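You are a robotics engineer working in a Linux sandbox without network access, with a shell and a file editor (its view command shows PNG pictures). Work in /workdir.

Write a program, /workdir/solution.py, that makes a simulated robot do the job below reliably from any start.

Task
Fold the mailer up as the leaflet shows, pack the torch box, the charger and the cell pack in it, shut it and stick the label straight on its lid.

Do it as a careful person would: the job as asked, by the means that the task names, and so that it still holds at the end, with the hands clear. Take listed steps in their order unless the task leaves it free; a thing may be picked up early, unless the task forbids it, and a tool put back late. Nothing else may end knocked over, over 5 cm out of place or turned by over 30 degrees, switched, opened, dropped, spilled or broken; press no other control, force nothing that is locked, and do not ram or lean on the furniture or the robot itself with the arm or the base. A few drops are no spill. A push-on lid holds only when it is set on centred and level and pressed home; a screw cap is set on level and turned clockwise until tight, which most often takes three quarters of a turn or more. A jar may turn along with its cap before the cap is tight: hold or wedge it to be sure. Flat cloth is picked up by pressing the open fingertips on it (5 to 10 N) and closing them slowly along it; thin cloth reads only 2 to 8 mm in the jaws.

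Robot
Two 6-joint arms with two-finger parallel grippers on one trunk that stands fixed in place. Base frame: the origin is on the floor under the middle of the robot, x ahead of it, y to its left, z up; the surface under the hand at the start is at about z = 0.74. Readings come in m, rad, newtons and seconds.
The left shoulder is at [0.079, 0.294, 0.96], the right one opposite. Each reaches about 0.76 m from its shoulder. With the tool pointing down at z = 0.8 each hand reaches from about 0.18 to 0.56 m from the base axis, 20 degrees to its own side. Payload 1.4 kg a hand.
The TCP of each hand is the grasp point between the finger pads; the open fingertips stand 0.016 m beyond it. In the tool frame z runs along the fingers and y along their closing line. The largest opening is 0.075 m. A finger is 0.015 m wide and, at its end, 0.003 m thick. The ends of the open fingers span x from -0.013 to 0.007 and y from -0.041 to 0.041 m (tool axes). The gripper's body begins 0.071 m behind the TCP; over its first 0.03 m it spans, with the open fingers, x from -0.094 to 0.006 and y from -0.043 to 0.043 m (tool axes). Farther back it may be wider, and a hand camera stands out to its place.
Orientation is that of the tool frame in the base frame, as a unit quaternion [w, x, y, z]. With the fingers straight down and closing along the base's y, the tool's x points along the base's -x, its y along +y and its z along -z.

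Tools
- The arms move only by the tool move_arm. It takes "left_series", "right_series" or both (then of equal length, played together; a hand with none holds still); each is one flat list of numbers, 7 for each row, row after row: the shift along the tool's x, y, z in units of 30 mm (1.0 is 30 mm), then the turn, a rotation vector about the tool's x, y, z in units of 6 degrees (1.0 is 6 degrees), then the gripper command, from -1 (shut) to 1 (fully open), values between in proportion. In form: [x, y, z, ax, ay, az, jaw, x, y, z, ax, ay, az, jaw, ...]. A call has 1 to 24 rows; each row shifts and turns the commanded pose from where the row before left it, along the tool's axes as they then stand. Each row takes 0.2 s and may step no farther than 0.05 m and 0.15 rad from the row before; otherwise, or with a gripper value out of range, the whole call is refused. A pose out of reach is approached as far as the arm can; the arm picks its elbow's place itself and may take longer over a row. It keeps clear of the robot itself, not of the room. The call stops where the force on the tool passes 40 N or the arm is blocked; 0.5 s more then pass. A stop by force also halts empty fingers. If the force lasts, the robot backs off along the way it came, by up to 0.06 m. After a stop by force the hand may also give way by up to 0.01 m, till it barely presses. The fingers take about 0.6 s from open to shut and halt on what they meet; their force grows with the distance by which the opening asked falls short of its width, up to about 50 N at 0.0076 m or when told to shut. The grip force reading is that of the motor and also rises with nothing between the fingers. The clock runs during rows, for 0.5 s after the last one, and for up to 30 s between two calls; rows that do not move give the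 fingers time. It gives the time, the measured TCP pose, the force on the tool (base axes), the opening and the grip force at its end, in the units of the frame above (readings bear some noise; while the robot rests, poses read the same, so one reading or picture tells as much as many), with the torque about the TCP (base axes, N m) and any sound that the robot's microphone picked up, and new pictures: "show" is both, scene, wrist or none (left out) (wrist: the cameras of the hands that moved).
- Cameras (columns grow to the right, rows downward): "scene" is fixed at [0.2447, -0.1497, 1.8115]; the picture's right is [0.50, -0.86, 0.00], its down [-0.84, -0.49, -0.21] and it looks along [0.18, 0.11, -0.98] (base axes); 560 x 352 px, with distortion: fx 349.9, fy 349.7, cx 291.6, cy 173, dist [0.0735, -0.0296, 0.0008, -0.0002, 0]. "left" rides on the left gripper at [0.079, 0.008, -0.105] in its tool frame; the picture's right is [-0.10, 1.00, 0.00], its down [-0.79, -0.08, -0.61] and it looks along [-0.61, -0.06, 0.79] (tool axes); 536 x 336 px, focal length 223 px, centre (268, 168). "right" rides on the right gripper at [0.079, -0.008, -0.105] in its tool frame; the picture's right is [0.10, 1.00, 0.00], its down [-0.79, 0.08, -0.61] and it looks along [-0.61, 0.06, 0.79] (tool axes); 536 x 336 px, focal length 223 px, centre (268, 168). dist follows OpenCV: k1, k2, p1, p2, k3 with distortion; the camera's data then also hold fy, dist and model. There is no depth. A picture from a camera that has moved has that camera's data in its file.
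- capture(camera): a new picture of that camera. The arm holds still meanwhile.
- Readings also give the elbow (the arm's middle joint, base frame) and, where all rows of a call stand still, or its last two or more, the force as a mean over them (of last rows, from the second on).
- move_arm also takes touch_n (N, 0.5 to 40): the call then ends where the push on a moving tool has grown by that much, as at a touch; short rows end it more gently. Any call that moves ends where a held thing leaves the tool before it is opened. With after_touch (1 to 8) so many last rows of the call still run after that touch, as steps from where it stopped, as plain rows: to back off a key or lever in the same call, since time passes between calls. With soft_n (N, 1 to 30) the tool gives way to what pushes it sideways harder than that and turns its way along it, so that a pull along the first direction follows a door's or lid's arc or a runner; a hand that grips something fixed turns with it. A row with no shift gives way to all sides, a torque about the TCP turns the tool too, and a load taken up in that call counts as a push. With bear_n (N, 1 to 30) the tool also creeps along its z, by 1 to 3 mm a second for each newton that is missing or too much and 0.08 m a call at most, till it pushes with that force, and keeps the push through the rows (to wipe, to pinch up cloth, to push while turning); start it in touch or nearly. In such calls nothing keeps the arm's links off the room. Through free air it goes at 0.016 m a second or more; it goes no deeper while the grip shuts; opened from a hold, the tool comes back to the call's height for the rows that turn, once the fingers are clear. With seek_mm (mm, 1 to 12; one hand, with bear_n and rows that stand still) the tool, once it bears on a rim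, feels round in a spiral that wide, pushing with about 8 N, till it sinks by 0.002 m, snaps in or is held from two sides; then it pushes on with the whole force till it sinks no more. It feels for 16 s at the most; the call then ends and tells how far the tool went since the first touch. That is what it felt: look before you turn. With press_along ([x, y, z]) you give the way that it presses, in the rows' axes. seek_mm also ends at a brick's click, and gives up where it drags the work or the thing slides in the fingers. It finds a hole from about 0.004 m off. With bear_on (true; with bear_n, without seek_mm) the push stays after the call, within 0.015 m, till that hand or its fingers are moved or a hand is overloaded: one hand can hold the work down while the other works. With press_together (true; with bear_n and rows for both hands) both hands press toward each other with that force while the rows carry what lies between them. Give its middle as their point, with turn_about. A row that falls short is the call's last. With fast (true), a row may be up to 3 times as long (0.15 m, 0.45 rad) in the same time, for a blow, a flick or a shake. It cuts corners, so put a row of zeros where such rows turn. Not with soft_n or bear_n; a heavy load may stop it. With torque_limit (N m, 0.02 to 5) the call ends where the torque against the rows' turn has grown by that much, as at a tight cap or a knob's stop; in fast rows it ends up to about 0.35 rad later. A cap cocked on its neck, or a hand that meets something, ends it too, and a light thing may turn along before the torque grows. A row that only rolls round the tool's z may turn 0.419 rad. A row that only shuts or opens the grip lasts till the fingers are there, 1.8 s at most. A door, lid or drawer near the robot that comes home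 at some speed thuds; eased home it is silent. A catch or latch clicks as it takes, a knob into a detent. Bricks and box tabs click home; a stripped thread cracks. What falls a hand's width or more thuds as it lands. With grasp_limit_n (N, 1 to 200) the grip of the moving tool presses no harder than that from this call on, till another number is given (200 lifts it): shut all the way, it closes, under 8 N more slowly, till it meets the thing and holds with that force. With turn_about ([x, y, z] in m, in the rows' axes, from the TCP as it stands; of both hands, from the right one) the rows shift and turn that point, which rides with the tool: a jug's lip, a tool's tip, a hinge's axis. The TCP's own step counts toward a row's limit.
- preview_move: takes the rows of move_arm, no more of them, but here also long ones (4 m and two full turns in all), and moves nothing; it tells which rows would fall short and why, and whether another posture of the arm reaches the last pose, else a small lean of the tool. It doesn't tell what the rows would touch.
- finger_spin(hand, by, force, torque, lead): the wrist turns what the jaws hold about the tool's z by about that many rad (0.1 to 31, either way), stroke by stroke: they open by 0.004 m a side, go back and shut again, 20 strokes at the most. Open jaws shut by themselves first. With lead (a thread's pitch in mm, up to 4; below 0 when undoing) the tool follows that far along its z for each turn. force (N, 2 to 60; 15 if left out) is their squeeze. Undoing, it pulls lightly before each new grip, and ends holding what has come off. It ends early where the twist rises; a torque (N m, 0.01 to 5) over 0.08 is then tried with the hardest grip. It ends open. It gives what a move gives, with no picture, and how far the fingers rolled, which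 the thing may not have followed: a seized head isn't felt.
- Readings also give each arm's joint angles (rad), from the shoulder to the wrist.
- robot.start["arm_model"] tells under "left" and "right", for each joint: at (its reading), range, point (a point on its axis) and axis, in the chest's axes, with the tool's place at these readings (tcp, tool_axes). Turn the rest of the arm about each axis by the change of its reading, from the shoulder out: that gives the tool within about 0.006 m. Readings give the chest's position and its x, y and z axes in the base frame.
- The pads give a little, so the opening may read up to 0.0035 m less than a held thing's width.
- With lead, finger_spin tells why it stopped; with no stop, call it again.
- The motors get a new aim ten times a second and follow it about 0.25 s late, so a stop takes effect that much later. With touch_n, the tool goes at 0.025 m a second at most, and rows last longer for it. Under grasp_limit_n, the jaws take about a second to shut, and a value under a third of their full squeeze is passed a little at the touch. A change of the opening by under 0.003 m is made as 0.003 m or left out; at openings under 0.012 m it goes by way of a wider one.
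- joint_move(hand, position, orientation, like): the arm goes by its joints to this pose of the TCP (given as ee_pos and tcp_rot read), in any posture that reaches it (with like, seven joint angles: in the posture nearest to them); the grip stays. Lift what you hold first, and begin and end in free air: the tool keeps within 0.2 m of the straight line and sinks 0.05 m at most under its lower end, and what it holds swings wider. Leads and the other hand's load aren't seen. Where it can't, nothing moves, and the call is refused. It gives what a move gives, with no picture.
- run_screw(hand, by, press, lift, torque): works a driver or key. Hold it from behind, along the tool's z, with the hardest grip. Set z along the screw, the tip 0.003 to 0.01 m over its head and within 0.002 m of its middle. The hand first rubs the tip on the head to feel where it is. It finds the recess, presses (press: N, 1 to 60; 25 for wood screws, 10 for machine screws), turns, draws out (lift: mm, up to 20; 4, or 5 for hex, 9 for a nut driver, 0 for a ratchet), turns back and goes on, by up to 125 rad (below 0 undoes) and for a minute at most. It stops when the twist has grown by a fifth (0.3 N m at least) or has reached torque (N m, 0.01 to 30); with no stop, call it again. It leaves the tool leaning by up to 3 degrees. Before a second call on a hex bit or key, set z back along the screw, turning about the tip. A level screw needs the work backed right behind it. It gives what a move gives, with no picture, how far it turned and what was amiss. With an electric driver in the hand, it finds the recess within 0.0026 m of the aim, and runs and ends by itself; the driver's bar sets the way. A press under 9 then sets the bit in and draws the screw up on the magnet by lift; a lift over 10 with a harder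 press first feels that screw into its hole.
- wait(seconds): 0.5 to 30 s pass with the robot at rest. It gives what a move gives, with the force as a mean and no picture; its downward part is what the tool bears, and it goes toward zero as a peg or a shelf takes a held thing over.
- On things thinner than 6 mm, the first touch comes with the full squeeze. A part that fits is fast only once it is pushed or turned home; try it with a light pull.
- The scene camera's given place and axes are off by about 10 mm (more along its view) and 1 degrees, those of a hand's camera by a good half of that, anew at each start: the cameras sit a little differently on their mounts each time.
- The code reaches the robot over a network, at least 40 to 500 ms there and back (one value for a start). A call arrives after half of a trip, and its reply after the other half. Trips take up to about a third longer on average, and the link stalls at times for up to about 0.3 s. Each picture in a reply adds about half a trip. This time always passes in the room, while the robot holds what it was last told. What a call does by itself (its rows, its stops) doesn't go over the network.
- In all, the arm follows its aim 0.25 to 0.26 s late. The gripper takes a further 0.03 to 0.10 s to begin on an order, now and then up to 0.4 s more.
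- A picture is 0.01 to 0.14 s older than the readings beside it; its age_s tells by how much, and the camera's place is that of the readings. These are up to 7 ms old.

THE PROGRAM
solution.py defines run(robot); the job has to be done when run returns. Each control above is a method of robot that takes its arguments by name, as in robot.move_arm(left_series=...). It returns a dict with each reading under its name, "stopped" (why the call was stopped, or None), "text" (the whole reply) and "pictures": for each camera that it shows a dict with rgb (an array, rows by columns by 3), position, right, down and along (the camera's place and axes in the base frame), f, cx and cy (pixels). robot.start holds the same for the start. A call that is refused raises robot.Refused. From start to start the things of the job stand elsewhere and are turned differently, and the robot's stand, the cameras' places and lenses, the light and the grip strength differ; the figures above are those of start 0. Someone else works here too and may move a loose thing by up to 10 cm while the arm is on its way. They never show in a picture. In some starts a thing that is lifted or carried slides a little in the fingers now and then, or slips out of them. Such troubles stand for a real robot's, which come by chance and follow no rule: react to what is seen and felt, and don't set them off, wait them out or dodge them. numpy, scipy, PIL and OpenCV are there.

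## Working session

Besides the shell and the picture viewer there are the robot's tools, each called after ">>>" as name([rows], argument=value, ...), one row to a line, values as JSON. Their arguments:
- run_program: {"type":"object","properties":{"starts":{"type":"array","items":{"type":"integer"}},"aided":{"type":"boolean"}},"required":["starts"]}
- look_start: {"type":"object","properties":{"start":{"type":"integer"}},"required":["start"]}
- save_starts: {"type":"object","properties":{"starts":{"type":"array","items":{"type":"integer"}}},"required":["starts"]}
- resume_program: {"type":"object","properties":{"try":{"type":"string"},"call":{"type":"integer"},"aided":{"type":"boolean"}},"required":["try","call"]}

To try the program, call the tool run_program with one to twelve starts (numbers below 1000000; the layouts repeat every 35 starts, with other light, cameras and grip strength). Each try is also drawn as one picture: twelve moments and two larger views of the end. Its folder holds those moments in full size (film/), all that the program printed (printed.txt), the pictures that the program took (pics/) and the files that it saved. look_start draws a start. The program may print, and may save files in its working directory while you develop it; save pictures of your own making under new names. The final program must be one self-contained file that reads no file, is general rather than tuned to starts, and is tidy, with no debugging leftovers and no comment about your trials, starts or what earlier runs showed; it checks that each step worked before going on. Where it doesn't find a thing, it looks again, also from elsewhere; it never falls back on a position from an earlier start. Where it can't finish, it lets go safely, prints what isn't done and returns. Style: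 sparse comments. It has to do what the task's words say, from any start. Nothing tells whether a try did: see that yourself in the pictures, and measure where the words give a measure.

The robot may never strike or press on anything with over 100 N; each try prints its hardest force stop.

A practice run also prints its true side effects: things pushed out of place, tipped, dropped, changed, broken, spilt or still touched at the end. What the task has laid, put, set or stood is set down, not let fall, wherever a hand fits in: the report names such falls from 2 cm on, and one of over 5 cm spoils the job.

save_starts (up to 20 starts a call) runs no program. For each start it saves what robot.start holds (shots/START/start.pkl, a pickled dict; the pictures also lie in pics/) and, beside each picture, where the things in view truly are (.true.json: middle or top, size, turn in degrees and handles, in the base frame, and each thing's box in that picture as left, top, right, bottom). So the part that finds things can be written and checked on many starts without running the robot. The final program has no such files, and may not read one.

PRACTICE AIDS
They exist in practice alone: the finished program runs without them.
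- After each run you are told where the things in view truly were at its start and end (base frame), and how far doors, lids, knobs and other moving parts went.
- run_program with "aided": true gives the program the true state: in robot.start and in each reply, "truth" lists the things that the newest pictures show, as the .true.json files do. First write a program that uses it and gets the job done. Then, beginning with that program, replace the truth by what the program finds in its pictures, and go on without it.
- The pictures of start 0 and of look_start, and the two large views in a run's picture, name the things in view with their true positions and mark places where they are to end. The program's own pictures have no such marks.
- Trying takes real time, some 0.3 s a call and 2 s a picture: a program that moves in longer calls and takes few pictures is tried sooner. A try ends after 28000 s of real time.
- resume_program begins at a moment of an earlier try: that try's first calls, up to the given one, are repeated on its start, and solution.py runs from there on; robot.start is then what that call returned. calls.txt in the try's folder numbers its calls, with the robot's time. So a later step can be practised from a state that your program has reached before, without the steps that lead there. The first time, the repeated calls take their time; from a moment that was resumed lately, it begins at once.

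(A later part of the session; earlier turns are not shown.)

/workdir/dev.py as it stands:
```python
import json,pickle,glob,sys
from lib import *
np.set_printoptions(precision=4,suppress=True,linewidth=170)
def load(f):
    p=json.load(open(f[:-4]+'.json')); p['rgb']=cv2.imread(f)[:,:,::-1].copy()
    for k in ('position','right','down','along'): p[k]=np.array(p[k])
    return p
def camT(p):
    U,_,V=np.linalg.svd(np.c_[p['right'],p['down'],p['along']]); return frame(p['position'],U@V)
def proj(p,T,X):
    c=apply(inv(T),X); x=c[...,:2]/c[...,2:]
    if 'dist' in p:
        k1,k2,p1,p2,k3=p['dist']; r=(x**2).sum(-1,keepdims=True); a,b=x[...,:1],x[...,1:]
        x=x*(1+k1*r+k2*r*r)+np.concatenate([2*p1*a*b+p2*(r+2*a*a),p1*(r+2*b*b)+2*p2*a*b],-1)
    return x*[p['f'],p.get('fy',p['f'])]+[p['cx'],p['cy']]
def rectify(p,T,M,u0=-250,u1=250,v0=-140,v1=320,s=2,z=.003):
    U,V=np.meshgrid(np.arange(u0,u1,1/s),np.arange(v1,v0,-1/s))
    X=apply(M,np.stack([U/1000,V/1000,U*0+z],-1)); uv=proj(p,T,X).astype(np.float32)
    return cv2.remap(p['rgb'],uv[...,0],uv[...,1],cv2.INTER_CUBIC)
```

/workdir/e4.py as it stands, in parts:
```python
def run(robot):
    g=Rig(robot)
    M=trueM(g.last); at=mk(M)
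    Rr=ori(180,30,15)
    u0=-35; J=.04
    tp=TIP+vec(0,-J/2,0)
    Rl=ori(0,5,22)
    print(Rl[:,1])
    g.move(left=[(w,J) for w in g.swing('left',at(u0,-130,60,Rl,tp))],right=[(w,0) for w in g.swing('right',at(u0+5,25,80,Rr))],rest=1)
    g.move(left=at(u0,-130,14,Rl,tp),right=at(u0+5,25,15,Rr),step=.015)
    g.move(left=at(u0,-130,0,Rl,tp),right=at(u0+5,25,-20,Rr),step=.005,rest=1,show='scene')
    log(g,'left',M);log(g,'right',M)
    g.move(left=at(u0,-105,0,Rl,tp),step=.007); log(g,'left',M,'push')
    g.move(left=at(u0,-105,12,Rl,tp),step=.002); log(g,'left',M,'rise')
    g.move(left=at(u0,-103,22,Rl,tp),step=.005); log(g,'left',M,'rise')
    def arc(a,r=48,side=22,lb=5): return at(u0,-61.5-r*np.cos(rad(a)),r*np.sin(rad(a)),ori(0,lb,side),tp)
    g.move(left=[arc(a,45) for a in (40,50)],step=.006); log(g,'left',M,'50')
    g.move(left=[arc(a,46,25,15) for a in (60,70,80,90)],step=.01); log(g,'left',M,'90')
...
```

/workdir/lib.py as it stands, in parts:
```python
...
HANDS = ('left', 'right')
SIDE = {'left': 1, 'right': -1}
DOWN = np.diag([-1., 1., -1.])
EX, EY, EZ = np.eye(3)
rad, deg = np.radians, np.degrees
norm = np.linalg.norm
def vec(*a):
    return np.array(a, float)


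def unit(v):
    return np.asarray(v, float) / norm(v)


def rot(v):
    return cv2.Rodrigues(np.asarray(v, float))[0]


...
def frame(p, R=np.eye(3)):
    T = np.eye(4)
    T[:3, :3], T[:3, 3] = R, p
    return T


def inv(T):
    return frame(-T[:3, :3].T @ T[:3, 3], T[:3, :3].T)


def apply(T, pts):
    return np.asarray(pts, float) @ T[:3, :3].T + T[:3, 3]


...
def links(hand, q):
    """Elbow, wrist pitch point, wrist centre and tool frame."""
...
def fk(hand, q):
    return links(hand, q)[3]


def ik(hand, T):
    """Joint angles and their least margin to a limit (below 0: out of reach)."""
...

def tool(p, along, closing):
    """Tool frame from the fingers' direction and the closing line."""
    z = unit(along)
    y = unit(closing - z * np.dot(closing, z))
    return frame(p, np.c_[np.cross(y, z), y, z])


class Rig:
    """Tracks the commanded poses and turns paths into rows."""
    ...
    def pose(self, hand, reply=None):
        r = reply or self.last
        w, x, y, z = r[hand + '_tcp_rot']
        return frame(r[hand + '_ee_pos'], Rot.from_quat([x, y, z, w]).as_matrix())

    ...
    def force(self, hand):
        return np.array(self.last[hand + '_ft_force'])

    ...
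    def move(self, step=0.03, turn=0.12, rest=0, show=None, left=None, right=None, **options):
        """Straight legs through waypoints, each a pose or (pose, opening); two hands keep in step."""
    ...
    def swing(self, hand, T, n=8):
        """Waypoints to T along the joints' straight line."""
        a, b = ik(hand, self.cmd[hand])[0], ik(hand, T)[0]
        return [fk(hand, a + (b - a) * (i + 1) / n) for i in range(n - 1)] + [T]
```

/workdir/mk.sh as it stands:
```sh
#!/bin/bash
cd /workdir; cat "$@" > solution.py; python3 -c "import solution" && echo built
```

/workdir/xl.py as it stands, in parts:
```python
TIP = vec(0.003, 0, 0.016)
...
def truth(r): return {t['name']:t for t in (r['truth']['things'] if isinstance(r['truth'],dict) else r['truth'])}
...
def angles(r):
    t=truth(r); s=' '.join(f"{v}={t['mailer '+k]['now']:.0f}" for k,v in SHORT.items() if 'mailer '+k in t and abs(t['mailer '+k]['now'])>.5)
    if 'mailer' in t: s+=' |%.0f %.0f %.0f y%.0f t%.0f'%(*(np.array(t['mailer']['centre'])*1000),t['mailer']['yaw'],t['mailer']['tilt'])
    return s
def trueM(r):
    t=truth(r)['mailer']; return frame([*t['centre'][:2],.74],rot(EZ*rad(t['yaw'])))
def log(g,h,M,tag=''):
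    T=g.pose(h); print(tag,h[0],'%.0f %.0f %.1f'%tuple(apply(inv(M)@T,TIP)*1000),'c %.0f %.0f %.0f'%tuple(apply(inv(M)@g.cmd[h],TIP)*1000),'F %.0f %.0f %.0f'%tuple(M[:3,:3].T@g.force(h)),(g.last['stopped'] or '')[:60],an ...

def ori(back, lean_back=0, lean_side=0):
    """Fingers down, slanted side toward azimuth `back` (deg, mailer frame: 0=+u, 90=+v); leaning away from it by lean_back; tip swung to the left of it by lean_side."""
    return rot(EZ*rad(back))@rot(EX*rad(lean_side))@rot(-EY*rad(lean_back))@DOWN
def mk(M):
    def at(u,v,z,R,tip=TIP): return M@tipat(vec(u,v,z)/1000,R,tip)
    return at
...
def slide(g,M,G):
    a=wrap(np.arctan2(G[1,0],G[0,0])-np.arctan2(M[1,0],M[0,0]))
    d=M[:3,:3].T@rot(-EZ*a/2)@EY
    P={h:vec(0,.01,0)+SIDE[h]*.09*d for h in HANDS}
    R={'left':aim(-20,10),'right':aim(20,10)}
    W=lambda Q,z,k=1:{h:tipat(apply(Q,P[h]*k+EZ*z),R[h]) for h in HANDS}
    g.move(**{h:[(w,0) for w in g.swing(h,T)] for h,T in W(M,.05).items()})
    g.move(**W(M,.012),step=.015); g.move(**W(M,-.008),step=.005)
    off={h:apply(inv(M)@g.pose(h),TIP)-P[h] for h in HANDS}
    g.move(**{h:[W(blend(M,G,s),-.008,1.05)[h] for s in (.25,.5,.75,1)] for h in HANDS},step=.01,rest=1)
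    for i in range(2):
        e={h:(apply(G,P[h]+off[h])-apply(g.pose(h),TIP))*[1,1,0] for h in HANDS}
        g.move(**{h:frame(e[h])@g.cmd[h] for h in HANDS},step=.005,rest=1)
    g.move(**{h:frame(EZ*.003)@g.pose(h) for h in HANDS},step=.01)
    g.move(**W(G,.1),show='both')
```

```bash
cd /workdir; cat > fitc.py <<'EOF'
from dev import *
import re
D=[];free=[]
for Tr,Tc,j,ws,t in pickle.load(open('runs/019_start1/coll.pkl','rb')):
    m=re.search(r'\(row (\d+): the arm would meet the other arm; short by ([\d.]+) m and ([\d.]+)',t)
    if not m:
        if 'short' not in t: free.append((Tr,ws[-1],j))
        continue
    k,s,a=int(m[1]),float(m[2]),float(m[3])
    if k<2 or a>.01 or s>.02: continue
    d=unit(ws[0][:3,3]-ws[1][:3,3]); D.append((Tr,frame(d*s)@ws[k-1],j,d))
print(len(D),len(free))
for J in (0,.075):
  E=[x for x in D if x[2]==J]
  A=np.array([x[0] for x in E]);B=np.array([x[1] for x in E])
  def res(x):
    S=x.reshape(-1,4); Sa=S*[1,-1,1,1]
    a=np.einsum('nij,kj->nki',A[:,:3,:3],Sa[:,:3])+A[:,None,:3,3]; b=np.einsum('nij,kj->nki',B[:,:3,:3],S[:,:3])+B[:,None,:3,3]
    return (norm(a[:,:,None]-b[:,None],axis=-1)-S[:,3][:,None]-S[:,3]).min((1,2))*1000
  rng=np.random.default_rng(0)
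  x=np.array([-.044,0,-.08,.07]); 
  for n in range(1,8):
    best=None
    for t in range(25):
        x0=np.r_[x,rng.uniform([-.1,-.06,-.25,.02],[.1,.06,0,.06])] if n>1 else x
        o=least_squares(res,x0,loss='soft_l1',f_scale=2,max_nfev=60)
        if best is None or o.cost<best.cost: best=o
    x=best.x; print(J,len(E),n,np.percentile(abs(best.fun),[50,90,99]).round(1))
  print((x.reshape(-1,4)*1000).round())
EOF
python3 fitc.py
```

```text
539 152
0 401 1 [ 9.3 33.6 78. ]
0 401 2 [ 7.3 26.2 58.9]
0 401 3 [ 6.2 18.1 41.1]
0 401 4 [ 5.8 16.  39.5]
0 401 5 [ 5.2 15.5 34.8]
0 401 6 [ 4.6 14.3 27.6]
0 401 7 [ 4.4 14.  28.5]
[[ -43.    5. -164.   69.]
 [  98.   21.  -88.    6.]
 [ -41.  -44.  -49.   12.]
 [-188.   31.   16.   17.]
 [ 106. -179. -104.   30.]
 [  25.   43.  -67.   18.]
 [ -83.  -11. -219.   29.]]
0.075 138 1 [12.6 52.  84.4]
0.075 138 2 [ 8.1 41.1 82.5]
0.075 138 3 [ 6.6 23.5 42.5]
0.075 138 4 [ 4.6 20.3 40.5]
0.075 138 5 [ 4.3 17.1 29.9]
0.075 138 6 [ 4.  16.3 31.2]
0.075 138 7 [ 3.4 15.2 32.5]
[[ -46.   -8. -183.   61.]
 [  84.    4.  -81.   18.]
 [ -92.  -83.  -44.   10.]
 [ -61.   24. -149.   48.]
 [-102.   42.  -82.    6.]
 [ -15.  -58.  -29.   22.]
 [-182.  -27. -100.  -30.]]
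```

```bash
cd /workdir; cat > fitc.py <<'EOF'
from dev import *
import re
D=[]
for Tr,Tc,j,ws,t in pickle.load(open('runs/019_start1/coll.pkl','rb')):
    m=re.search(r'\(row (\d+): the arm would meet the other arm; short by ([\d.]+) m and ([\d.]+)',t)
    if not m: continue
    k,s,a=int(m[1]),float(m[2]),float(m[3])
    if k<2 or a>.01 or s>.02: continue
    d=unit(ws[0][:3,3]-ws[1][:3,3]); D.append((Tr,frame(d*s)@ws[k-1],j,d))
def frames(h,T):
    q=ik(h,T)[0]; el,p,c,_=links(h,q); A=rot(EZ*q[0]); a=q[1]+q[2]-np.pi/2
    R4=A@rot(EY*(a+q[3]))
    return [T,frame(c,R4),frame(c,R4@rot(EZ*q[4])),frame(p,A@rot(EY*a))]
A=np.array([frames('right',x[0]) for x in D]);B=np.array([frames('left',x[1]) for x in D]); J=np.array([x[2] for x in D])
S0=[(0,0,0,0,10),(0,-15,0,-35,22),(0,-20,25,-75,25),(0,-20,-25,-75,25),(0,-70,25,-75,25),(0,-70,-25,-75,25),(0,-44,0,-125,40),(0,85,0,-115,25),(0,40,0,-110,20),
(1,0,0,0,40),(1,0,0,45,40),(1,0,0,-45,40),(1,-74,0,0,40),(1,-74,30,0,35),(1,-74,-30,0,35),(3,-60,0,-30,35)]
F=np.array([s[0] for s in S0]); x0=np.array([s[1:] for s in S0],float)
def dist(x):
    S=x.reshape(-1,4)/1000
    a=np.einsum('nkij,kj->nki',A[:,F,:3,:3],S[:,:3])+A[:,F,:3,3]; b=np.einsum('nkij,kj->nki',B[:,F,:3,:3],S[:,:3])+B[:,F,:3,3]
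    return (norm(a[:,:,None]-b[:,None],axis=-1)-S[:,3][:,None]-S[:,3])*1000
def res(x): return np.r_[dist(x).min((1,2)),(x-x0.ravel())*.1]
rng=np.random.default_rng(0);best=None
for t in range(8):
    o=least_squares(res,(x0.ravel() if best is None else best.x)+rng.normal(0,8,x0.size)*(t>0),loss='soft_l1',f_scale=2,max_nfev=30)
    if best is None or o.cost<best.cost: best=o
    print(round(o.cost),np.percentile(o.fun[:len(D)],[1,10,50,90,99]).round(1))
d=dist(best.x).reshape(len(D),-1).argmin(1); c=np.bincount(d//len(F),minlength=len(F))+np.bincount(d%len(F),minlength=len(F))
print(np.c_[F,best.x.reshape(-1,4).round(),c])
print([np.median(best.fun[:len(D)][J==j]) for j in (0,.075)])
EOF
time python3 fitc.py
```

```text
Traceback (most recent call last):
  File "/workdir/fitc.py", line 25, in <module>
    o=least_squares(res,(x0.ravel() if best is None else best.x)+rng.normal(0,8,x0.size)*(t>0),loss='soft_l1',f_scale=2,max_nfev=30)
  File "/workdir/fitc.py", line 22, in res
    def res(x): return np.r_[dist(x).min((1,2)),(x-x0.ravel())*.1]
                             ~~~~^^^
  File "/workdir/fitc.py", line 20, in dist
    a=np.einsum('nkij,kj->nki',A[:,F,:3,:3],S[:,:3])+A[:,F,:3,3]; b=np.einsum('nkij,kj->nki',B[:,F,:3,:3],S[:,:3])+B[:,F,:3,3]
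      ~~~~~~~~~~~~~~~~~~~~~~~~~~~~~~~~~~~~~~~~~~~~~~^~~~~~~~~~~~
ValueError: operands could not be broadcast together with shapes (539,16,3) (16,539,3) 

real	0m0.724s
user	0m0.758s
sys	0m0.092s
```

```bash
cd /workdir; sed -i 's/^def dist(x):/A=A[:,F];B=B[:,F]\ndef dist(x):/; s/A\[:,F,:3/A[:,:,:3/g; s/B\[:,F,:3/B[:,:,:3/g' fitc.py; time python3 fitc.py
```

```text
2556 [-12.9  -4.8  -0.1   6.1  15. ]
2518 [-12.8  -4.8   0.    6.1  14.7]
2442 [-12.5  -5.1   0.    5.9  11.9]
2507 [-13.2  -4.7  -0.1   6.1  12.7]
2494 [-13.1  -5.3  -0.    6.1  12.9]
2319 [-10.1  -4.3  -0.1   5.9  12.5]
1874 [-8.9 -3.9 -0.   4.4 12.9]
1848 [-9.7 -3.8 -0.1  4.1 13.1]
[[   0.   29.   -8.    0.   11.   15.]
 [   0.  -22.   15.  -22.    5.   14.]
 [   0.  -10.   31.  -78.   14.   36.]
 [   0.  -14.  -68.  -76.    0.   15.]
 [   0.  -88.   32.  -70.   13.   73.]
 [   0.  -93.  -38.  -64.   10.   46.]
 [   0.  -41.  -16. -141.   13.   13.]
 [   0.   90.    0. -127.   11.   78.]
 [   0.   56.   13. -104.    6.   11.]
 [   1.   -0.    2.   13.   31.   70.]
 [   1.    4.    0.   76.   30.  423.]
 [   1.  -17.   -5.  -20.   18.    7.]
 [   1.  -71.    0.    7.   49.  127.]
 [   1.  -78.   23.   -4.   22.    0.]
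 [   1.  -22.    0.   72.   30.  137.]
 [   3.  -50.   -1.  -25.   25.   13.]]
[np.float64(-0.12213824150889355), np.float64(0.15195379924316943)]
real	1m38.649s
user	1m31.969s
sys	0m25.625s
```

```bash
cd /workdir; python3 - <<'EOF'
s=open('lib.py').read()
s=s.replace('''def tool(p, along''','''# Balls (x, y, z, radius) that fill the hand, in the tool frame, and the wrist, about its centre.
HAND_BALLS = vec([0, 0, 5, 10], [-22, 0, -30, 20], [-10, 32, -78, 15], [-10, -32, -78, 15], [-88, 35, -72, 15],
                 [-88, -35, -72, 15], [-48, 0, -90, 35], [-44, 0, -135, 35], [90, 0, -127, 15], [56, 0, -104, 14]) / 1000
WRIST_BALLS = vec([0, 0, 13, 33], [0, 0, 45, 33], [4, 0, 76, 32], [-22, 0, 72, 32], [-71, 0, 7, 49]) / 1000


def balls(hand, T):
    q = ik(hand, T)[0]
    elbow, pitch, centre, _ = links(hand, q)
    W = frame(centre, rot(EZ * q[0]) @ rot(EY * (q[1] + q[2] + q[3] - np.pi / 2)))
    fore = [[*(pitch + s * (elbow - pitch)), 0.035] for s in (0.25, 0.5, 0.75, 1)]
    return np.vstack([np.c_[apply(T, HAND_BALLS[:, :3]), HAND_BALLS[:, 3]],
                      np.c_[apply(W, WRIST_BALLS[:, :3]), WRIST_BALLS[:, 3]], fore])


def gap(left, right):
    a, b = balls('left', left), balls('right', right)
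    return (norm(a[:, None, :3] - b[:, :3], axis=-1) - a[:, 3:] - b[:, 3]).min()


def trunk_gap(T):
    """Room left between a hand and the robot's platform."""
    body, camera = apply(T, [[-0.044, 0, -0.075], [0.079, 0, -0.105]])
    return min(max(body[0] - 0.225, body[2] - 0.97, abs(body[1]) - 0.49), max(camera[0] - 0.2, camera[2] - 0.86))


def tool(p, along''')
open('lib.py','w').write(s)
EOF
cat > dry.py <<'EOF'
# dry run of solution.py on a perfect robot: prints reach / clearance warnings.  usage: dry.py [x y yaw]
import sys,pickle,json,copy,importlib
from lib import *
import solution
class Fake:
    Refused=RuntimeError
    def __init__(s,x,y,yaw):
        s.T={'left':frame([.33,.3,.95],DOWN),'right':frame([.33,-.3,.95],DOWN)}; s.j={h:.075 for h in HANDS}; s.n=0
        s.truth=[dict(name='mailer',centre=[x,y,.741],yaw=yaw,tilt=0)]; s.start=s.rep()
    def rep(s):
        r=dict(stopped=None,text='',pictures={},truth=s.truth,time=0)
        for h in HANDS:
            x,y,z,w=Rot.from_matrix(s.T[h][:3,:3]).as_quat()
            r.update({h+'_ee_pos':s.T[h][:3,3].copy(),h+'_tcp_rot':[w,x,y,z],h+'_width':s.j[h],h+'_ft_force':[0,0,0],h+'_finger_force':0})
        return r
    def move_arm(s,left_series=None,right_series=None,**k):
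        s.n+=1; S={h:np.reshape(v,(-1,7)) for h,v in (('left',left_series),('right',right_series)) if v is not None}
        w=dict(gap=9,left=9,right=9,trunk=9); qq={}
        for i in range(len(next(iter(S.values())))):
            for h,v in S.items():
                assert norm(v[i,:3])*.03<=.05 and rad(norm(v[i,3:6])*6)<=.15,'long row'
                s.T[h]=s.T[h]@frame(v[i,:3]*.03,rot(rad(v[i,3:6]*6))); s.j[h]=(v[i,6]+1)*.0375
                q,m=ik(h,s.T[h])
                if m<w[h]: w[h]=m; qq[h]=q
                w['trunk']=min(w['trunk'],trunk_gap(s.T[h]))
            w['gap']=min(w['gap'],gap(s.T['left'],s.T['right']))
        bad={k:round(float(v),3) for k,v in w.items() if v<dict(gap=.012,trunk=.005).get(k,.08)}
        if bad:
            import traceback
            st=[f'{f.name}:{f.lineno}' for f in traceback.extract_stack() if f.filename.endswith('solution.py') and f.name not in ('play','move')]
            print('!! call',s.n,st,bad,{h:np.round(q,2).tolist() for h,q in qq.items() if h in bad},file=sys.stderr)
        return s.rep()
    def wait(s,**k): return s.rep()
    def capture(s,**k): return s.rep()
a=[float(v) for v in sys.argv[1:]] or [.40,0,-90]
import io,contextlib
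f=Fake(*a)
with contextlib.redirect_stdout(io.StringIO()): solution.run(f)
print('calls',f.n)
EOF
./mk.sh lib.py xl.py e4.py; python3 dry.py .405 .037 -88
```

```text
built
calls 20!! call 1 ['run:249'] {'right': 0.05} {'right': [0.65, 1.18, 0.6, 1.24, 0.57, -0.85]}
!! call 2 ['run:250'] {'right': 0.066} {'right': [0.65, 1.18, 0.65, 1.18, 0.57, -0.85]}
```

```bash
cd /workdir; cat >> lib.py <<'EOF'

    def travel(self, jaw=None, show=None, **goals):
        """Through free air to the goals, in an order that keeps the arms apart."""
        def legs(*stages):
            now, out = dict(self.cmd), []
            for stage in stages:
                q = {h: (ik(h, now[h])[0], ik(h, T)[0]) for h, T in stage.items()}
                for s in np.arange(1, 9) / 8:
                    for h, (a, b) in q.items():
                        now[h] = stage[h] if s == 1 else fk(h, a + (b - a) * s)
                    out.append(dict(now))
            return out

        aside = {h: frame([0.31, 0.3 * SIDE[h], max(0.93, self.cmd[h][2, 3])], DOWN) for h in goals}
        orders = [legs(goals)] + [legs(*({h: goals[h]} for h in hs)) for hs in (list(goals), list(goals)[::-1])]
        orders.append(legs(aside, goals))
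        room = [min(gap(p['left'], p['right']) for p in path) for path in orders]
        enough = min(0.025, gap(self.cmd['left'], self.cmd['right']), gap(*orders[0][-1].values())) - 0.002
        path = orders[next((i for i, r in enumerate(room) if r >= enough), int(np.argmax(room)))]
        jaws = {h: self.jaw[h] if jaw is None else jaw[h] if isinstance(jaw, dict) else jaw for h in goals}
        return self.move(step=0.04, turn=0.14, show=show, **{h: [(p[h], jaws[h]) for p in path] for h in goals})
EOF
python3 - <<'EOF'
s=open('/workdir/e4.py').read()
s=s.replace("""    g.move(left=[(w,J) for w in g.swing('left',at(u0,-130,60,Rl,tp))],right=[(w,0) for w in g.swing('right',at(u0+5,25,80,Rr))],rest=1)
""","""    g.travel(left=at(u0,-130,60,Rl,tp),right=at(u0+5,25,80,Rr),jaw=dict(left=J,right=0))
""").replace("""    g=Rig(robot)
""","""    g=Rig(robot); G=frame([.385,0,.74],rot(-EZ*np.pi/2)); slide(g,trueM(robot.start),G); log(g,'left',G)
""").replace("    print(Rl[:,1])\n","")
open('/workdir/e4.py','w').write(s)
s=open('/workdir/xl.py').read()
s=s.replace("g.move(**{h:[(w,0) for w in g.swing(h,T)] for h,T in W(M,.05).items()})","g.travel(jaw=0,**W(M,.05))")
open('/workdir/xl.py','w').write(s)
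EOF
./mk.sh lib.py xl.py e4.py; python3 dry.py .385 0 -90
```

```text
built
calls 28
```

>>> run_program(starts=[1], aided=true)

```text
start 1: the program ran to its end; ended at 68 s after 28 calls; force stops 0; side effects: none; picture: runs/020_start1/film.png
truly, at the start (base frame, m): mailer middle [0.411, 0.055, 0.741], turned -83.0 degrees; torch box middle [0.312, 0.351, 0.753], turned 141.0 degrees; mailer inside top [0.415, 0.055, 0.743], turned -83.0 degrees; charger middle [0.607, 0.314, 0.751], turned 164.0 degrees; cell pack middle [0.317, -0.252, 0.752], turned -79.0 degrees; label middle [0.479, -0.366, 0.815], turned -77.0 degrees; mailer right front ear middle [0.334, -0.078, 0.741], turned to -0.0 degrees (shut 90.0, open 0.0); mailer right wall top middle [0.43, -0.109, 0.741], turned to 0.0 degrees (shut 90.0, open 0.0); mailer right inner wall middle [0.434, -0.143, 0.741], turned to 0.0 degrees (shut 90.0, open 0.0); mailer right outer wall middle [0.426, -0.075, 0.741], turned to 0.0 degrees (shut 90.0, open 0.0); mailer left front ear middle [0.306, 0.166, 0.741], turned to -0.0 degrees (shut 90.0, open 0.0); mailer front wall middle [0.319, 0.044, 0.741], turned to 0.0 degrees (shut 90.0, open 0.0); mailer left outer wall middle [0.396, 0.184, 0.741], turned to 0.0 degrees (shut 90.0, open 0.0); mailer left wall top middle [0.392, 0.218, 0.741], turned to 0.0 degrees (shut 90.0, open 0.0); mailer left inner wall middle [0.388, 0.252, 0.741], turned to 0.0 degrees (shut 90.0, open 0.0); mailer right back ear middle [0.517, -0.056, 0.741], turned to 0.0 degrees (shut 90.0, open 0.0)
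truly, at the end (base frame, m): mailer middle [0.396, 0.012, 0.742], turned -88.0 degrees; torch box middle [0.312, 0.351, 0.753], turned 141.0 degrees; mailer inside top [0.4, 0.012, 0.743], turned -88.0 degrees; charger middle [0.607, 0.314, 0.751], turned 164.0 degrees; cell pack middle [0.317, -0.252, 0.752], turned -79.0 degrees; label middle [0.479, -0.366, 0.815], turned -77.0 degrees; mailer right back ear middle [0.492, -0.107, 0.742], turned to 0.0 degrees (shut 90.0, open 0.0); mailer front wall middle [0.304, 0.009, 0.742], turned to -0.0 degrees (shut 90.0, open 0.0); mailer right outer wall middle [0.401, -0.118, 0.741], turned to -0.0 degrees (shut 90.0, open 0.0); mailer left front ear middle [0.3, 0.131, 0.742], turned to 0.0 degrees (shut 90.0, open 0.0); mailer left outer wall middle [0.392, 0.142, 0.742], turned to 0.0 degrees (shut 90.0, open 0.0); mailer back wall middle [0.489, 0.015, 0.741], turned to 0.0 degrees (shut 90.0, open 0.0); mailer right wall top middle [0.402, -0.153, 0.742], turned to 0.0 degrees (shut 90.0, open 0.0); mailer left wall top middle [0.391, 0.177, 0.742], turned to -0.0 degrees (shut 90.0, open 0.0); mailer right inner wall middle [0.403, -0.187, 0.742], turned to 0.0 degrees (shut 90.0, open 0.0); mailer right lid wing middle [0.585, -0.092, 0.742], turned to 0.0 degrees (shut 90.0, open 0.0)
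truly, parts that move: mailer right front ear turns from 90 (shut) to 0 (open) degrees: -0 at the start, -0 to -0 on the way, 0 at the end; mailer right wall top turns from 90 (shut) to 0 (open) degrees: 0 at the start, 0 to 0 on the way, 0 at the end; mailer right inner wall turns from 90 (shut) to 0 (open) degrees: 0 at the start, 0 to 0 on the way, 0 at the end; mailer right outer wall turns from 90 (shut) to 0 (open) degrees: 0 at the start, 0 to 0 on the way, -0 at the end; mailer left front ear turns from 90 (shut) to 0 (open) degrees: -0 at the start, -0 to -0 on the way, 0 at the end; mailer front wall turns from 90 (shut) to 0 (open) degrees: 0 at the start, 0 to 0 on the way, -0 at the end; mailer left outer wall turns from 90 (shut) to 0 (open) degrees: 0 at the start, 0 to 0 on the way, 0 at the end; mailer left wall top turns from 90 (shut) to 0 (open) degrees: 0 at the start, 0 to 0 on the way, -0 at the end
 l -93 12 96.4 c -90 15 100 F -1 -3 -1   |394 13 742 y-88 t0
 l -36 -111 15.3 c -35 -111 7 F -1 -2 6   |394 13 741 y-88 t0
 r -31 28 5.7 c -30 25 -20 F 2 0 8   |394 13 741 y-88 t0
push l -38 -108 12.6 c -35 -86 7 F -1 -8 11   |394 13 741 y-88 t0
rise l -39 -101 14.7 c -35 -86 19 F -1 -3 -0   |396 14 741 y-88 t0
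rise l -37 -92 25.2 c -35 -84 29 F 0 0 -1   |396 14 741 y-88 t0
50 l -36 -75 37.2 c -35 -72 42 F 1 -1 -1   |396 14 741 y-88 t0
90 l -36 -43 56.0 c -35 -43 54 F -0 -1 0   |396 14 741 y-88 t0
90 l -36 -43 56.1 c -35 -43 54 F 0 0 0   |396 12 741 y-88 t0
150 l -39 -7 30.8 c -35 -4 31 F -2 -2 0   |396 12 741 y-88 t0
190 l -37 -3 20.6 c -35 2 8 F -5 -6 13   |396 12 741 y-88 t0
 r 68 47 4.2 c 70 45 -10 F -0 -1 4   |396 12 741 y-88 t0
back l -37 -68 47.6 c -35 -67 50 F 0 -0 -0   |396 12 741 y-88 t0
inside l -36 -41 43.5 c -35 -42 41 F -0 1 1   |396 12 741 y-88 t0
rev l -36 -77 40.9 c -35 -75 43 F 0 1 -1   |396 12 741 y-88 t0
rel l -35 -40 39.7 c -35 -39 39 F 0 -1 0   |396 12 741 y-88 t0
rev l -36 -98 27.9 c -35 -96 28 F 0 1 -1   |396 12 741 y-88 t0
rel l -36 -39 40.6 c -35 -39 39 F -0 -1 0   |396 12 741 y-88 t0
rev l -34 -106 9.9 c -35 -106 4 F -0 -1 5   |396 12 741 y-88 t0
rel l -35 -46 43.3 c -35 -46 42 F -1 -1 0   |396 12 741 y-88 t0
```

```bash
cd /workdir; 
cat > e4.py <<'EOF'

def run(robot):
    g=Rig(robot)
    Rr=ori(180,30,15)
    u0=-35
    M=trueM(g.last); at=mk(M)
    g.travel(left=at(u0,-130,60,ori(0,5,0)),right=at(u0+5,25,80,Rr),jaw=0)
    g.move(right=at(u0+5,25,15,Rr),step=.015); g.move(right=at(u0+5,25,-35,Rr),step=.005,show='scene'); log(g,'right',M)
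    for J,lb,ls,push,sp in ((0,0,0,30,.003),(0,0,12,30,.003),(0,20,0,30,.003),(0,20,12,30,.003),(.02,0,12,30,.003),(0,0,-10,30,.003),(0,0,5,30,.008),(0,0,5,15,.003)):
        M=trueM(g.last); at=mk(M); R=ori(0,lb,ls); tp=TIP+vec(0,-J/2,0)
        g.move(left=[(at(u0,-131,30,R,tp),J)],step=.015)
        g.move(left=at(u0,-131,0,R,tp),step=.005,rest=1); z0=apply(inv(M)@g.pose('left'),tp)[2]*1000
        g.move(left=[at(u0,-131,z0-1,R,tp),at(u0,-125+push,z0-1,R,tp)],step=.005); 
        a=apply(inv(M)@g.pose('left'),tp)*1000; f=M[:3,:3].T@g.force('left')
        g.move(left=at(u0,-125+push,z0+14,R,tp),step=sp); b=apply(inv(M)@g.pose('left'),tp)*1000
        print((J,lb,ls,push,sp),'z0 %.1f'%z0,a[1:].round(1),f[1:].round(),b[1:].round(1),(M[:3,:3].T@g.force('left'))[1:].round(),angles(g.last))
        if truth(g.last)['mailer front wall']['now']>2:
            g.move(left=[at(u0,-135,z0+14,R,tp)],step=.01); s=angles(g.last)
            g.move(left=[at(u0,-135,z0+34,R,tp),at(u0,-110,z0+34,R,tp),at(u0,-110,z0,R,tp),at(u0,-110,z0+30,R,tp)],step=.007); print('   ',s,'->',angles(g.last))
EOF
./mk.sh lib.py xl.py e4.py; head -9 runs/020_start1/calls.txt | tr '\n' ' '
```

```text
built
1 2.4 s move_arm 2 3.9 s move_arm 3 5.7 s move_arm 4 8.6 s move_arm 5 10.8 s move_arm 6 12.1 s move_arm 7 13.8 s move_arm 8 15.4 s move_arm 9 21.9 s move_arm 
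```

>>> resume_program(try="020_start1", call=8, aided=true)

```text
start 1: the program ran to its end; ended at 93 s after 35 calls; force stops 0; side effects: sp mailer is still touched; picture: runs/021_start1/film.png
truly, at the start (base frame, m): mailer middle [0.411, 0.055, 0.741], turned -83.0 degrees; torch box middle [0.312, 0.351, 0.753], turned 141.0 degrees; mailer inside top [0.415, 0.055, 0.743], turned -83.0 degrees; charger middle [0.607, 0.314, 0.751], turned 164.0 degrees; cell pack middle [0.317, -0.252, 0.752], turned -79.0 degrees; label middle [0.479, -0.366, 0.815], turned -77.0 degrees; mailer right front ear middle [0.334, -0.078, 0.741], turned to -0.0 degrees (shut 90.0, open 0.0); mailer right wall top middle [0.43, -0.109, 0.741], turned to 0.0 degrees (shut 90.0, open 0.0); mailer right inner wall middle [0.434, -0.143, 0.741], turned to 0.0 degrees (shut 90.0, open 0.0); mailer right outer wall middle [0.426, -0.075, 0.741], turned to 0.0 degrees (shut 90.0, open 0.0); mailer left front ear middle [0.306, 0.166, 0.741], turned to -0.0 degrees (shut 90.0, open 0.0); mailer front wall middle [0.319, 0.044, 0.741], turned to 0.0 degrees (shut 90.0, open 0.0); mailer left outer wall middle [0.396, 0.184, 0.741], turned to 0.0 degrees (shut 90.0, open 0.0); mailer left wall top middle [0.392, 0.218, 0.741], turned to 0.0 degrees (shut 90.0, open 0.0); mailer left inner wall middle [0.388, 0.252, 0.741], turned to 0.0 degrees (shut 90.0, open 0.0); mailer right back ear middle [0.517, -0.056, 0.741], turned to 0.0 degrees (shut 90.0, open 0.0)
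truly, at the end (base frame, m): mailer middle [0.412, 0.021, 0.741], turned -91.0 degrees; torch box middle [0.312, 0.351, 0.753], turned 141.0 degrees; mailer inside top [0.416, 0.021, 0.743], turned -91.0 degrees; charger middle [0.607, 0.314, 0.751], turned 164.0 degrees; cell pack middle [0.317, -0.252, 0.752], turned -79.0 degrees; label middle [0.479, -0.366, 0.815], turned -77.0 degrees; mailer front wall middle [0.319, 0.022, 0.741], turned to -0.0 degrees (shut 90.0, open 0.0); mailer back wall middle [0.505, 0.02, 0.741], turned to 0.0 degrees (shut 90.0, open 0.0); mailer left front ear middle [0.322, 0.144, 0.742], turned to 0.0 degrees (shut 90.0, open 0.0); mailer left outer wall middle [0.414, 0.151, 0.742], turned to 0.0 degrees (shut 90.0, open 0.0); mailer left back ear middle [0.505, 0.142, 0.742], turned to 0.0 degrees (shut 90.0, open 0.0); mailer right outer wall middle [0.411, -0.109, 0.741], turned to -0.0 degrees (shut 90.0, open 0.0); mailer right back ear middle [0.502, -0.103, 0.742], turned to 0.0 degrees (shut 90.0, open 0.0); mailer left wall top middle [0.414, 0.186, 0.742], turned to -0.0 degrees (shut 90.0, open 0.0); mailer lid middle [0.597, 0.019, 0.741], turned to -0.0 degrees (shut 90.0, open 0.0); mailer right front ear middle [0.319, -0.1, 0.742], turned to 0.0 degrees (shut 90.0, open 0.0)
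truly, parts that move: mailer right front ear turns from 90 (shut) to 0 (open) degrees: -0 at the start, -0 to -0 on the way, 0 at the end; mailer right wall top turns from 90 (shut) to 0 (open) degrees: 0 at the start, 0 to 0 on the way, 0 at the end; mailer right inner wall turns from 90 (shut) to 0 (open) degrees: 0 at the start, 0 to 0 on the way, 0 at the end; mailer right outer wall turns from 90 (shut) to 0 (open) degrees: 0 at the start, 0 to 0 on the way, -0 at the end; mailer left front ear turns from 90 (shut) to 0 (open) degrees: -0 at the start, -0 to -0 on the way, 0 at the end; mailer front wall turns from 90 (shut) to 0 (open) degrees: 0 at the start, 0 to 1.2 on the way, -0 at the end; mailer left outer wall turns from 90 (shut) to 0 (open) degrees: 0 at the start, 0 to 0 on the way, 0 at the end; mailer left wall top turns from 90 (shut) to 0 (open) degrees: 0 at the start, 0 to 0 on the way, -0 at the end
 r -31 27 4.9 c -30 25 -35 F 5 -5 10   |394 13 741 y-88 t0
(0, 0, 0, 30, 0.003) z0 5.0 [-92.6   7.6] [-3.  1.] [-94.4  18.1] [ 0. -2.]  |394 13 741 y-88 t0
(0, 0, 12, 30, 0.003) z0 5.7 [-116.1    5.2] [-4.  3.] [-101.   18.] [-0.  0.] F=1 |404 17 741 y-88 t0
(0, 20, 0, 30, 0.003) z0 5.5 [-120.9    4.7] [-5.  1.] [-102.1   18.1] [ 0. -0.]  |405 18 741 y-89 t0
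(0, 20, 12, 30, 0.003) z0 7.9 [-122.3    6.1] [-7.  5.] [-105.6   19.5] [-1. -1.] F=1 |409 20 741 y-90 t0
(0.02, 0, 12, 30, 0.003) z0 5.6 [-117.2    6.3] [-5.  2.] [-99.9  20.2] [ 1. -1.]  |412 21 741 y-91 t0
(0, 0, -10, 30, 0.003) z0 1.8 [-126.     1.1] [-3.  1.] [-125.9    1.1] [-5.  0.]  |412 21 741 y-91 t0
(0, 0, 5, 30, 0.008) z0 7.6 [-89.4   7.9] [-1.  1.] [-86.4  16.4] [-0. -1.]  |412 21 741 y-91 t0
(0, 0, 5, 15, 0.003) z0 7.4 [-106.1    7.5] [-2.  1.] [-100.8   15.5] [-0. -0.]  |412 21 741 y-91 t0
```

```bash
cd /workdir; cut -c1-150 runs/012_start18/printed.txt | sed 's/  */ /g' | head -20; echo; cut -c1-170 runs/011_start18/printed.txt | sed 's/  */ /g' | head -30; tail -25 runs/011_start18/solution.py | cut -c1-220
```

```text
 l tip [-211.4 10.6 8.1] cmd [-190. -0. 6.] F [-9.3 2.9 1.6] Li=4 Lt=12 | [0.447, 0.065, 0.741] y-91.0 t0
 l tip [-140.8 -1.6 24. ] cmd [-136.3 -0. 32.1] F [-2. 0.5 -2.4] Li=8 Lt=18 Lo=27 | [0.451, 0.053, 0.742] y-92.0 t0
back l tip [-227.8 1.1 15.9] cmd [-230. -0. 15.] F [ 0.6 -1.4 0.9] Li=1 Lt=8 Lo=10 | [0.451, 0.053, 0.741] y-92.0 t0
 l tip [-129.2 -1.4 36.4] cmd [-123. -0. 43.3] F [-2.3 2.6 -1.5] Li=6 Lt=15 Lo=37 | [0.451, 0.053, 0.742] y-92.0 t0
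back l tip [-228.5 2.9 20.1] cmd [-230. -0. 15.] F [ 1.4 -2.3 0.3] Li=1 Lt=8 Lo=15 | [0.451, 0.053, 0.741] y-92.0 t0
 l tip [-115.6 -1.6 42.8] cmd [-106.7 -0. 49.2] F [-2.9 1.8 -1.1] Li=1 Lt=8 Lo=51 | [0.451, 0.053, 0.741] y-92.0 t0
back l tip [-230.7 1.9 16.4] cmd [-230. -0. 15.] F [ 1.3 -1.8 0.5] Li=1 Lt=8 Lo=23 | [0.451, 0.053, 0.741] y-92.0 t0
 l tip [-98.3 -0. 43.4] cmd [-89.3 -0. 49.2] F [-2.4 0.9 -0.1] Li=1 Lt=8 Lo=71 | [0.451, 0.053, 0.741] y-92.0 t0
back l tip [-230.3 1.4 16.5] cmd [-230. -0. 15.] F [ 0.7 -1.8 0.6] Li=1 Lt=8 Lo=33 | [0.451, 0.053, 0.741] y-92.0 t0
 l tip [-81.2 1.9 38.6] cmd [-73. -0. 43.3] F [-3.7 3.8 -0.6] Li=-1 Lt=5 Lo=98 | [0.451, 0.053, 0.741] y-92.0 t0
back l tip [-232.9 1. 14.4] cmd [-230. -0. 15.] F [ 0.9 -0.7 0.5] Li=-1 Lt=5 Lo=47 | [0.451, 0.053, 0.741] y-92.0 t0
 l tip [-67.5 4.6 33.8] cmd [-59.7 -0. 32.1] F [-2.6 0.6 0.7] Lt=7 Lo=124 | [0.451, 0.053, 0.741] y-92.0 t0
back l tip [-230.6 1.6 15.9] cmd [-230. -0. 15.] F [ 1.1 -0.9 0.8] Lt=7 Lo=62 | [0.451, 0.053, 0.741] y-92.0 t0
wait l tip [-230.9 1.8 15.7] cmd [-230. -0. 15.] F [ 1.4 -1.1 -0.6] Lt=7 Lo=62 | [0.451, 0.053, 0.741] y-92.0 t0
 l tip [-257.5 -0.5 53.4] cmd [-260. -0. 60.] F [ 0.4 0.7 -0.7] Lt=7 Lo=62 | [0.451, 0.053, 0.741] y-92.0 t0

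5 0 l tip [-228.6 1.6 -0.2] cmd [-215. 0. -2.6] F [-3. 0.3 2.4] | [0.443, 0.072, 0.741] y-90.0 t0
 l tip [-227.4 0.6 15. ] cmd [-213. 0. 21.4] F [-2.3 -0.6 0. ] Li=2 Lt=2 Lo=4 | [0.443, 0.072, 0.741] y-90.0 t0
12 0.075 l tip [-227.6 1.7 -0.7] cmd [-215. 0. -2.9] F [-3.9 1.5 0.2] Li=1 Lt=1 | [0.443, 0.072, 0.741] y-90.0 t0
 l tip [-226.5 1. 14.5] cmd [-213. 0. 21.1] F [-2.5 -0.1 0. ] Li=2 Lt=3 Lo=5 | [0.443, 0.072, 0.741] y-90.0 t0
22 0.075 l tip [-227.7 2.5 0.8] cmd [-215. 0. -1.7] F [-3.8 1.6 1.5] Li=1 Lt=1 | [0.443, 0.072, 0.741] y-90.0 t0
 l tip [-226.5 1.6 16.4] cmd [-213. 0. 22.3] F [-2.3 -1.2 -1. ] Li=2 Lt=3 Lo=5 | [0.443, 0.072, 0.741] y-90.0 t0
33 0.075 l tip [-228.3 4.2 2.5] cmd [-215. 0. -0.4] F [-4.1 1. 2.9] Li=1 Lt=1 | [0.443, 0.072, 0.741] y-90.0 t0
 l tip [-227.1 3.4 16.4] cmd [-213. 0. 23.6] F [-3.3 1.2 -1.6] Li=2 Lt=2 Lo=5 | [0.443, 0.072, 0.741] y-90.0 t0
70 0.03 l tip [-229.8 -3.4 5.8] cmd [-215. 0. 3.4] F [-8.2 0.6 3.7] Li=1 Lt=1 | [0.443, 0.072, 0.741] y-90.0 t0
 l tip [-228. -3. 11.9] cmd [-213. 0. 27.4] F [-7.5 1.2 -0.5] Li=1 Lt=1 Lo=2 | [0.444, 0.071, 0.741] y-90.0 t0
0 0 l tip [-236.8 -5.3 -0.6] cmd [-215. 0. -3.3] F [-6.4 -0.8 1.6] | [0.443, 0.07, 0.741] y-90.0 t0
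 l tip [-233.8 -10. 17. ] cmd [-213. 0. 20.7] F [-5.1 0. 0.6] Li=5 Lt=6 Lo=2 | [0.442, 0.069, 0.741] y-89.0 t0
22 0.075 l tip [-231.1 -3.7 -0.8] cmd [-215. 0. -2.8] F [-3.3 0.6 2.7] | [0.442, 0.07, 0.741] y-89.0 t0
 l tip [-227.9 -4.5 6. ] cmd [-210.5 -0. 19.1] F [-4.3 -0. -0.6] Lt=1 Lo=2 | [0.442, 0.069, 0.741] y-89.0 t0
 l tip [-225.1 -4. 25.1] cmd [-205.8 -0. 38.5] F [-4.7 0.3 0.3] Li=6 Lt=7 Lo=5 | [0.443, 0.069, 0.741] y-89.0 t0
 l tip [-205.7 -2.7 44.8] cmd [-198.3 -0. 56.7] F [-3.1 -2.2 0.8] Li=13 Lt=14 Lo=12 | [0.443, 0.069, 0.741] y-89.0 t0
 l tip [-184.9 -3.5 57.4] cmd [-188.1 0. 73.1] F [-1.5 -0.4 0.3] Li=10 Lt=21 Lo=22 | [0.443, 0.069, 0.742] y-89.0 t0
 l tip [-244. -3. 72.7] cmd [-260. 0. 70.] F [ 1.3 -1. -0.3] Lt=7 Lo=4 | [0.443, 0.069, 0.741] y-89.0 t0
    g.move(right=[(T,0) for T in g.swing('right',tipat(P(80,0,30),Rr))])
    g.move(right=tipat(P(80,0,-25),Rr),rest=2,step=.005)
    for tilt,jaw,push,roll in ((5,0,14,-90),(12,.075,14,-90),(22,.075,14,-90),(33,.075,14,-90),(70,.03,14,-90),(0,0,14,0)):
        M=trueM(g.last)
        Rl=aim(yaw-90,tilt,roll)
        s=np.sign(-Rl[2,1]); TIP=vec(.003,s*(jaw/2+.002)*(jaw>0),.016)
        at=lambda u,z,v=0: tipat(P(u,v,z),Rl,TIP)
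        g.move(left=[(T,jaw) for T in g.swing('left',at(-245,25),3)])
        g.move(left=at(-245,-10),rest=1,step=.005)
        z0=apply(inv(M)@g.pose('left'),TIP)[2]*1000
        g.move(left=at(-229+push,z0-2),rest=1,step=.005); log(g,'left',M,f'{tilt} {jaw}')
        g.move(left=at(-229+push+2,z0+22),rest=1,step=.003); log(g,'left',M)
        g.move(left=at(-250,z0+25),step=.01)
    tilt,jaw=22,.075
    M=trueM(g.last)
    Rl=aim(yaw-90,tilt,-90)
    s=np.sign(-Rl[2,1]); TIP=vec(.003,s*(jaw/2+.002)*(jaw>0),.016)
    g.move(left=[(T,jaw) for T in g.swing('left',at(-245,25),3)])
    g.move(left=at(-245,-10),rest=1,step=.005)
    z0=apply(inv(M)@g.pose('left'),TIP)[2]*1000
    g.move(left=at(-229+push,z0-2),rest=1,step=.005); log(g,'left',M,f'{tilt} {jaw}')
    for a in (10,20,30,40):
        Rl=aim(yaw-90,tilt+a,-90)
        g.move(left=at(-110-102*np.cos(rad(a)),z0+115*np.sin(rad(a))),rest=1,step=.004); log(g,'left',M)
    g.move(left=at(-260,70),step=.01,rest=2,show='both');log(g,'left',M)
```

```bash
cd /workdir; 
cat > e4.py <<'EOF'

def run(robot):
    g=Rig(robot)
    Rr=ori(180,30,15)
    u0=-35
    M=trueM(g.last); at=mk(M)
    g.travel(left=at(u0,-130,60,ori(0,5,0)),right=at(u0+5,25,80,Rr),jaw=0)
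    g.move(right=at(u0+5,25,15,Rr),step=.015); g.move(right=at(u0+15,15,-35,Rr),step=.005,show='scene'); log(g,'right',M)
    pin=g.cmd['right']
    for J,lb,ls,push,sp in ((0,0,15,25,.02),(0,20,10,25,.02),(.02,0,15,25,.02),(.02,0,15,35,.006),(.02,20,15,35,.02),(0,0,25,30,.01),(.075,0,15,30,.01)):
        M=trueM(g.last); at=mk(M); R=ori(0,lb,ls); tp=TIP+vec(0,-J/2,0)
        g.move(left=[(at(u0,-129,30,R,tp),J)],right=pin,step=.015)
        g.move(left=at(u0,-129,0,R,tp),step=.005,rest=1); z0=apply(inv(M)@g.pose('left'),tp)[2]*1000
        g.move(left=[at(u0,-125+push,z0-2,R,tp)],right=frame([-.02,0,0])@pin,step=.005); 
        a=apply(inv(M)@g.pose('left'),tp)*1000; f=M[:3,:3].T@g.force('left'); s=angles(g.last); fr=M[:3,:3].T@g.force('right')
        g.move(left=at(u0,-125+push,z0+20,R,tp),step=sp); b=apply(inv(M)@g.pose('left'),tp)*1000
        print((J,lb,ls,push,sp),'z0 %.1f'%z0,a[1:].round(1),f[1:].round(),fr.round(),s,b[1:].round(1),(M[:3,:3].T@g.force('left'))[1:].round(),angles(g.last))
        if truth(g.last)['mailer front wall']['now']>2:
            g.move(left=[at(u0,-135,z0+14,R,tp)],right=pin,step=.01); s=angles(g.last)
            g.move(left=[at(u0,-135,z0+34,R,tp),at(u0,-110,z0+34,R,tp),at(u0,-110,z0,R,tp),at(u0,-110,z0+30,R,tp)],step=.007); print('   ',s,'->',angles(g.last))
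EOF
./mk.sh lib.py xl.py e4.py
```

```text
built
```

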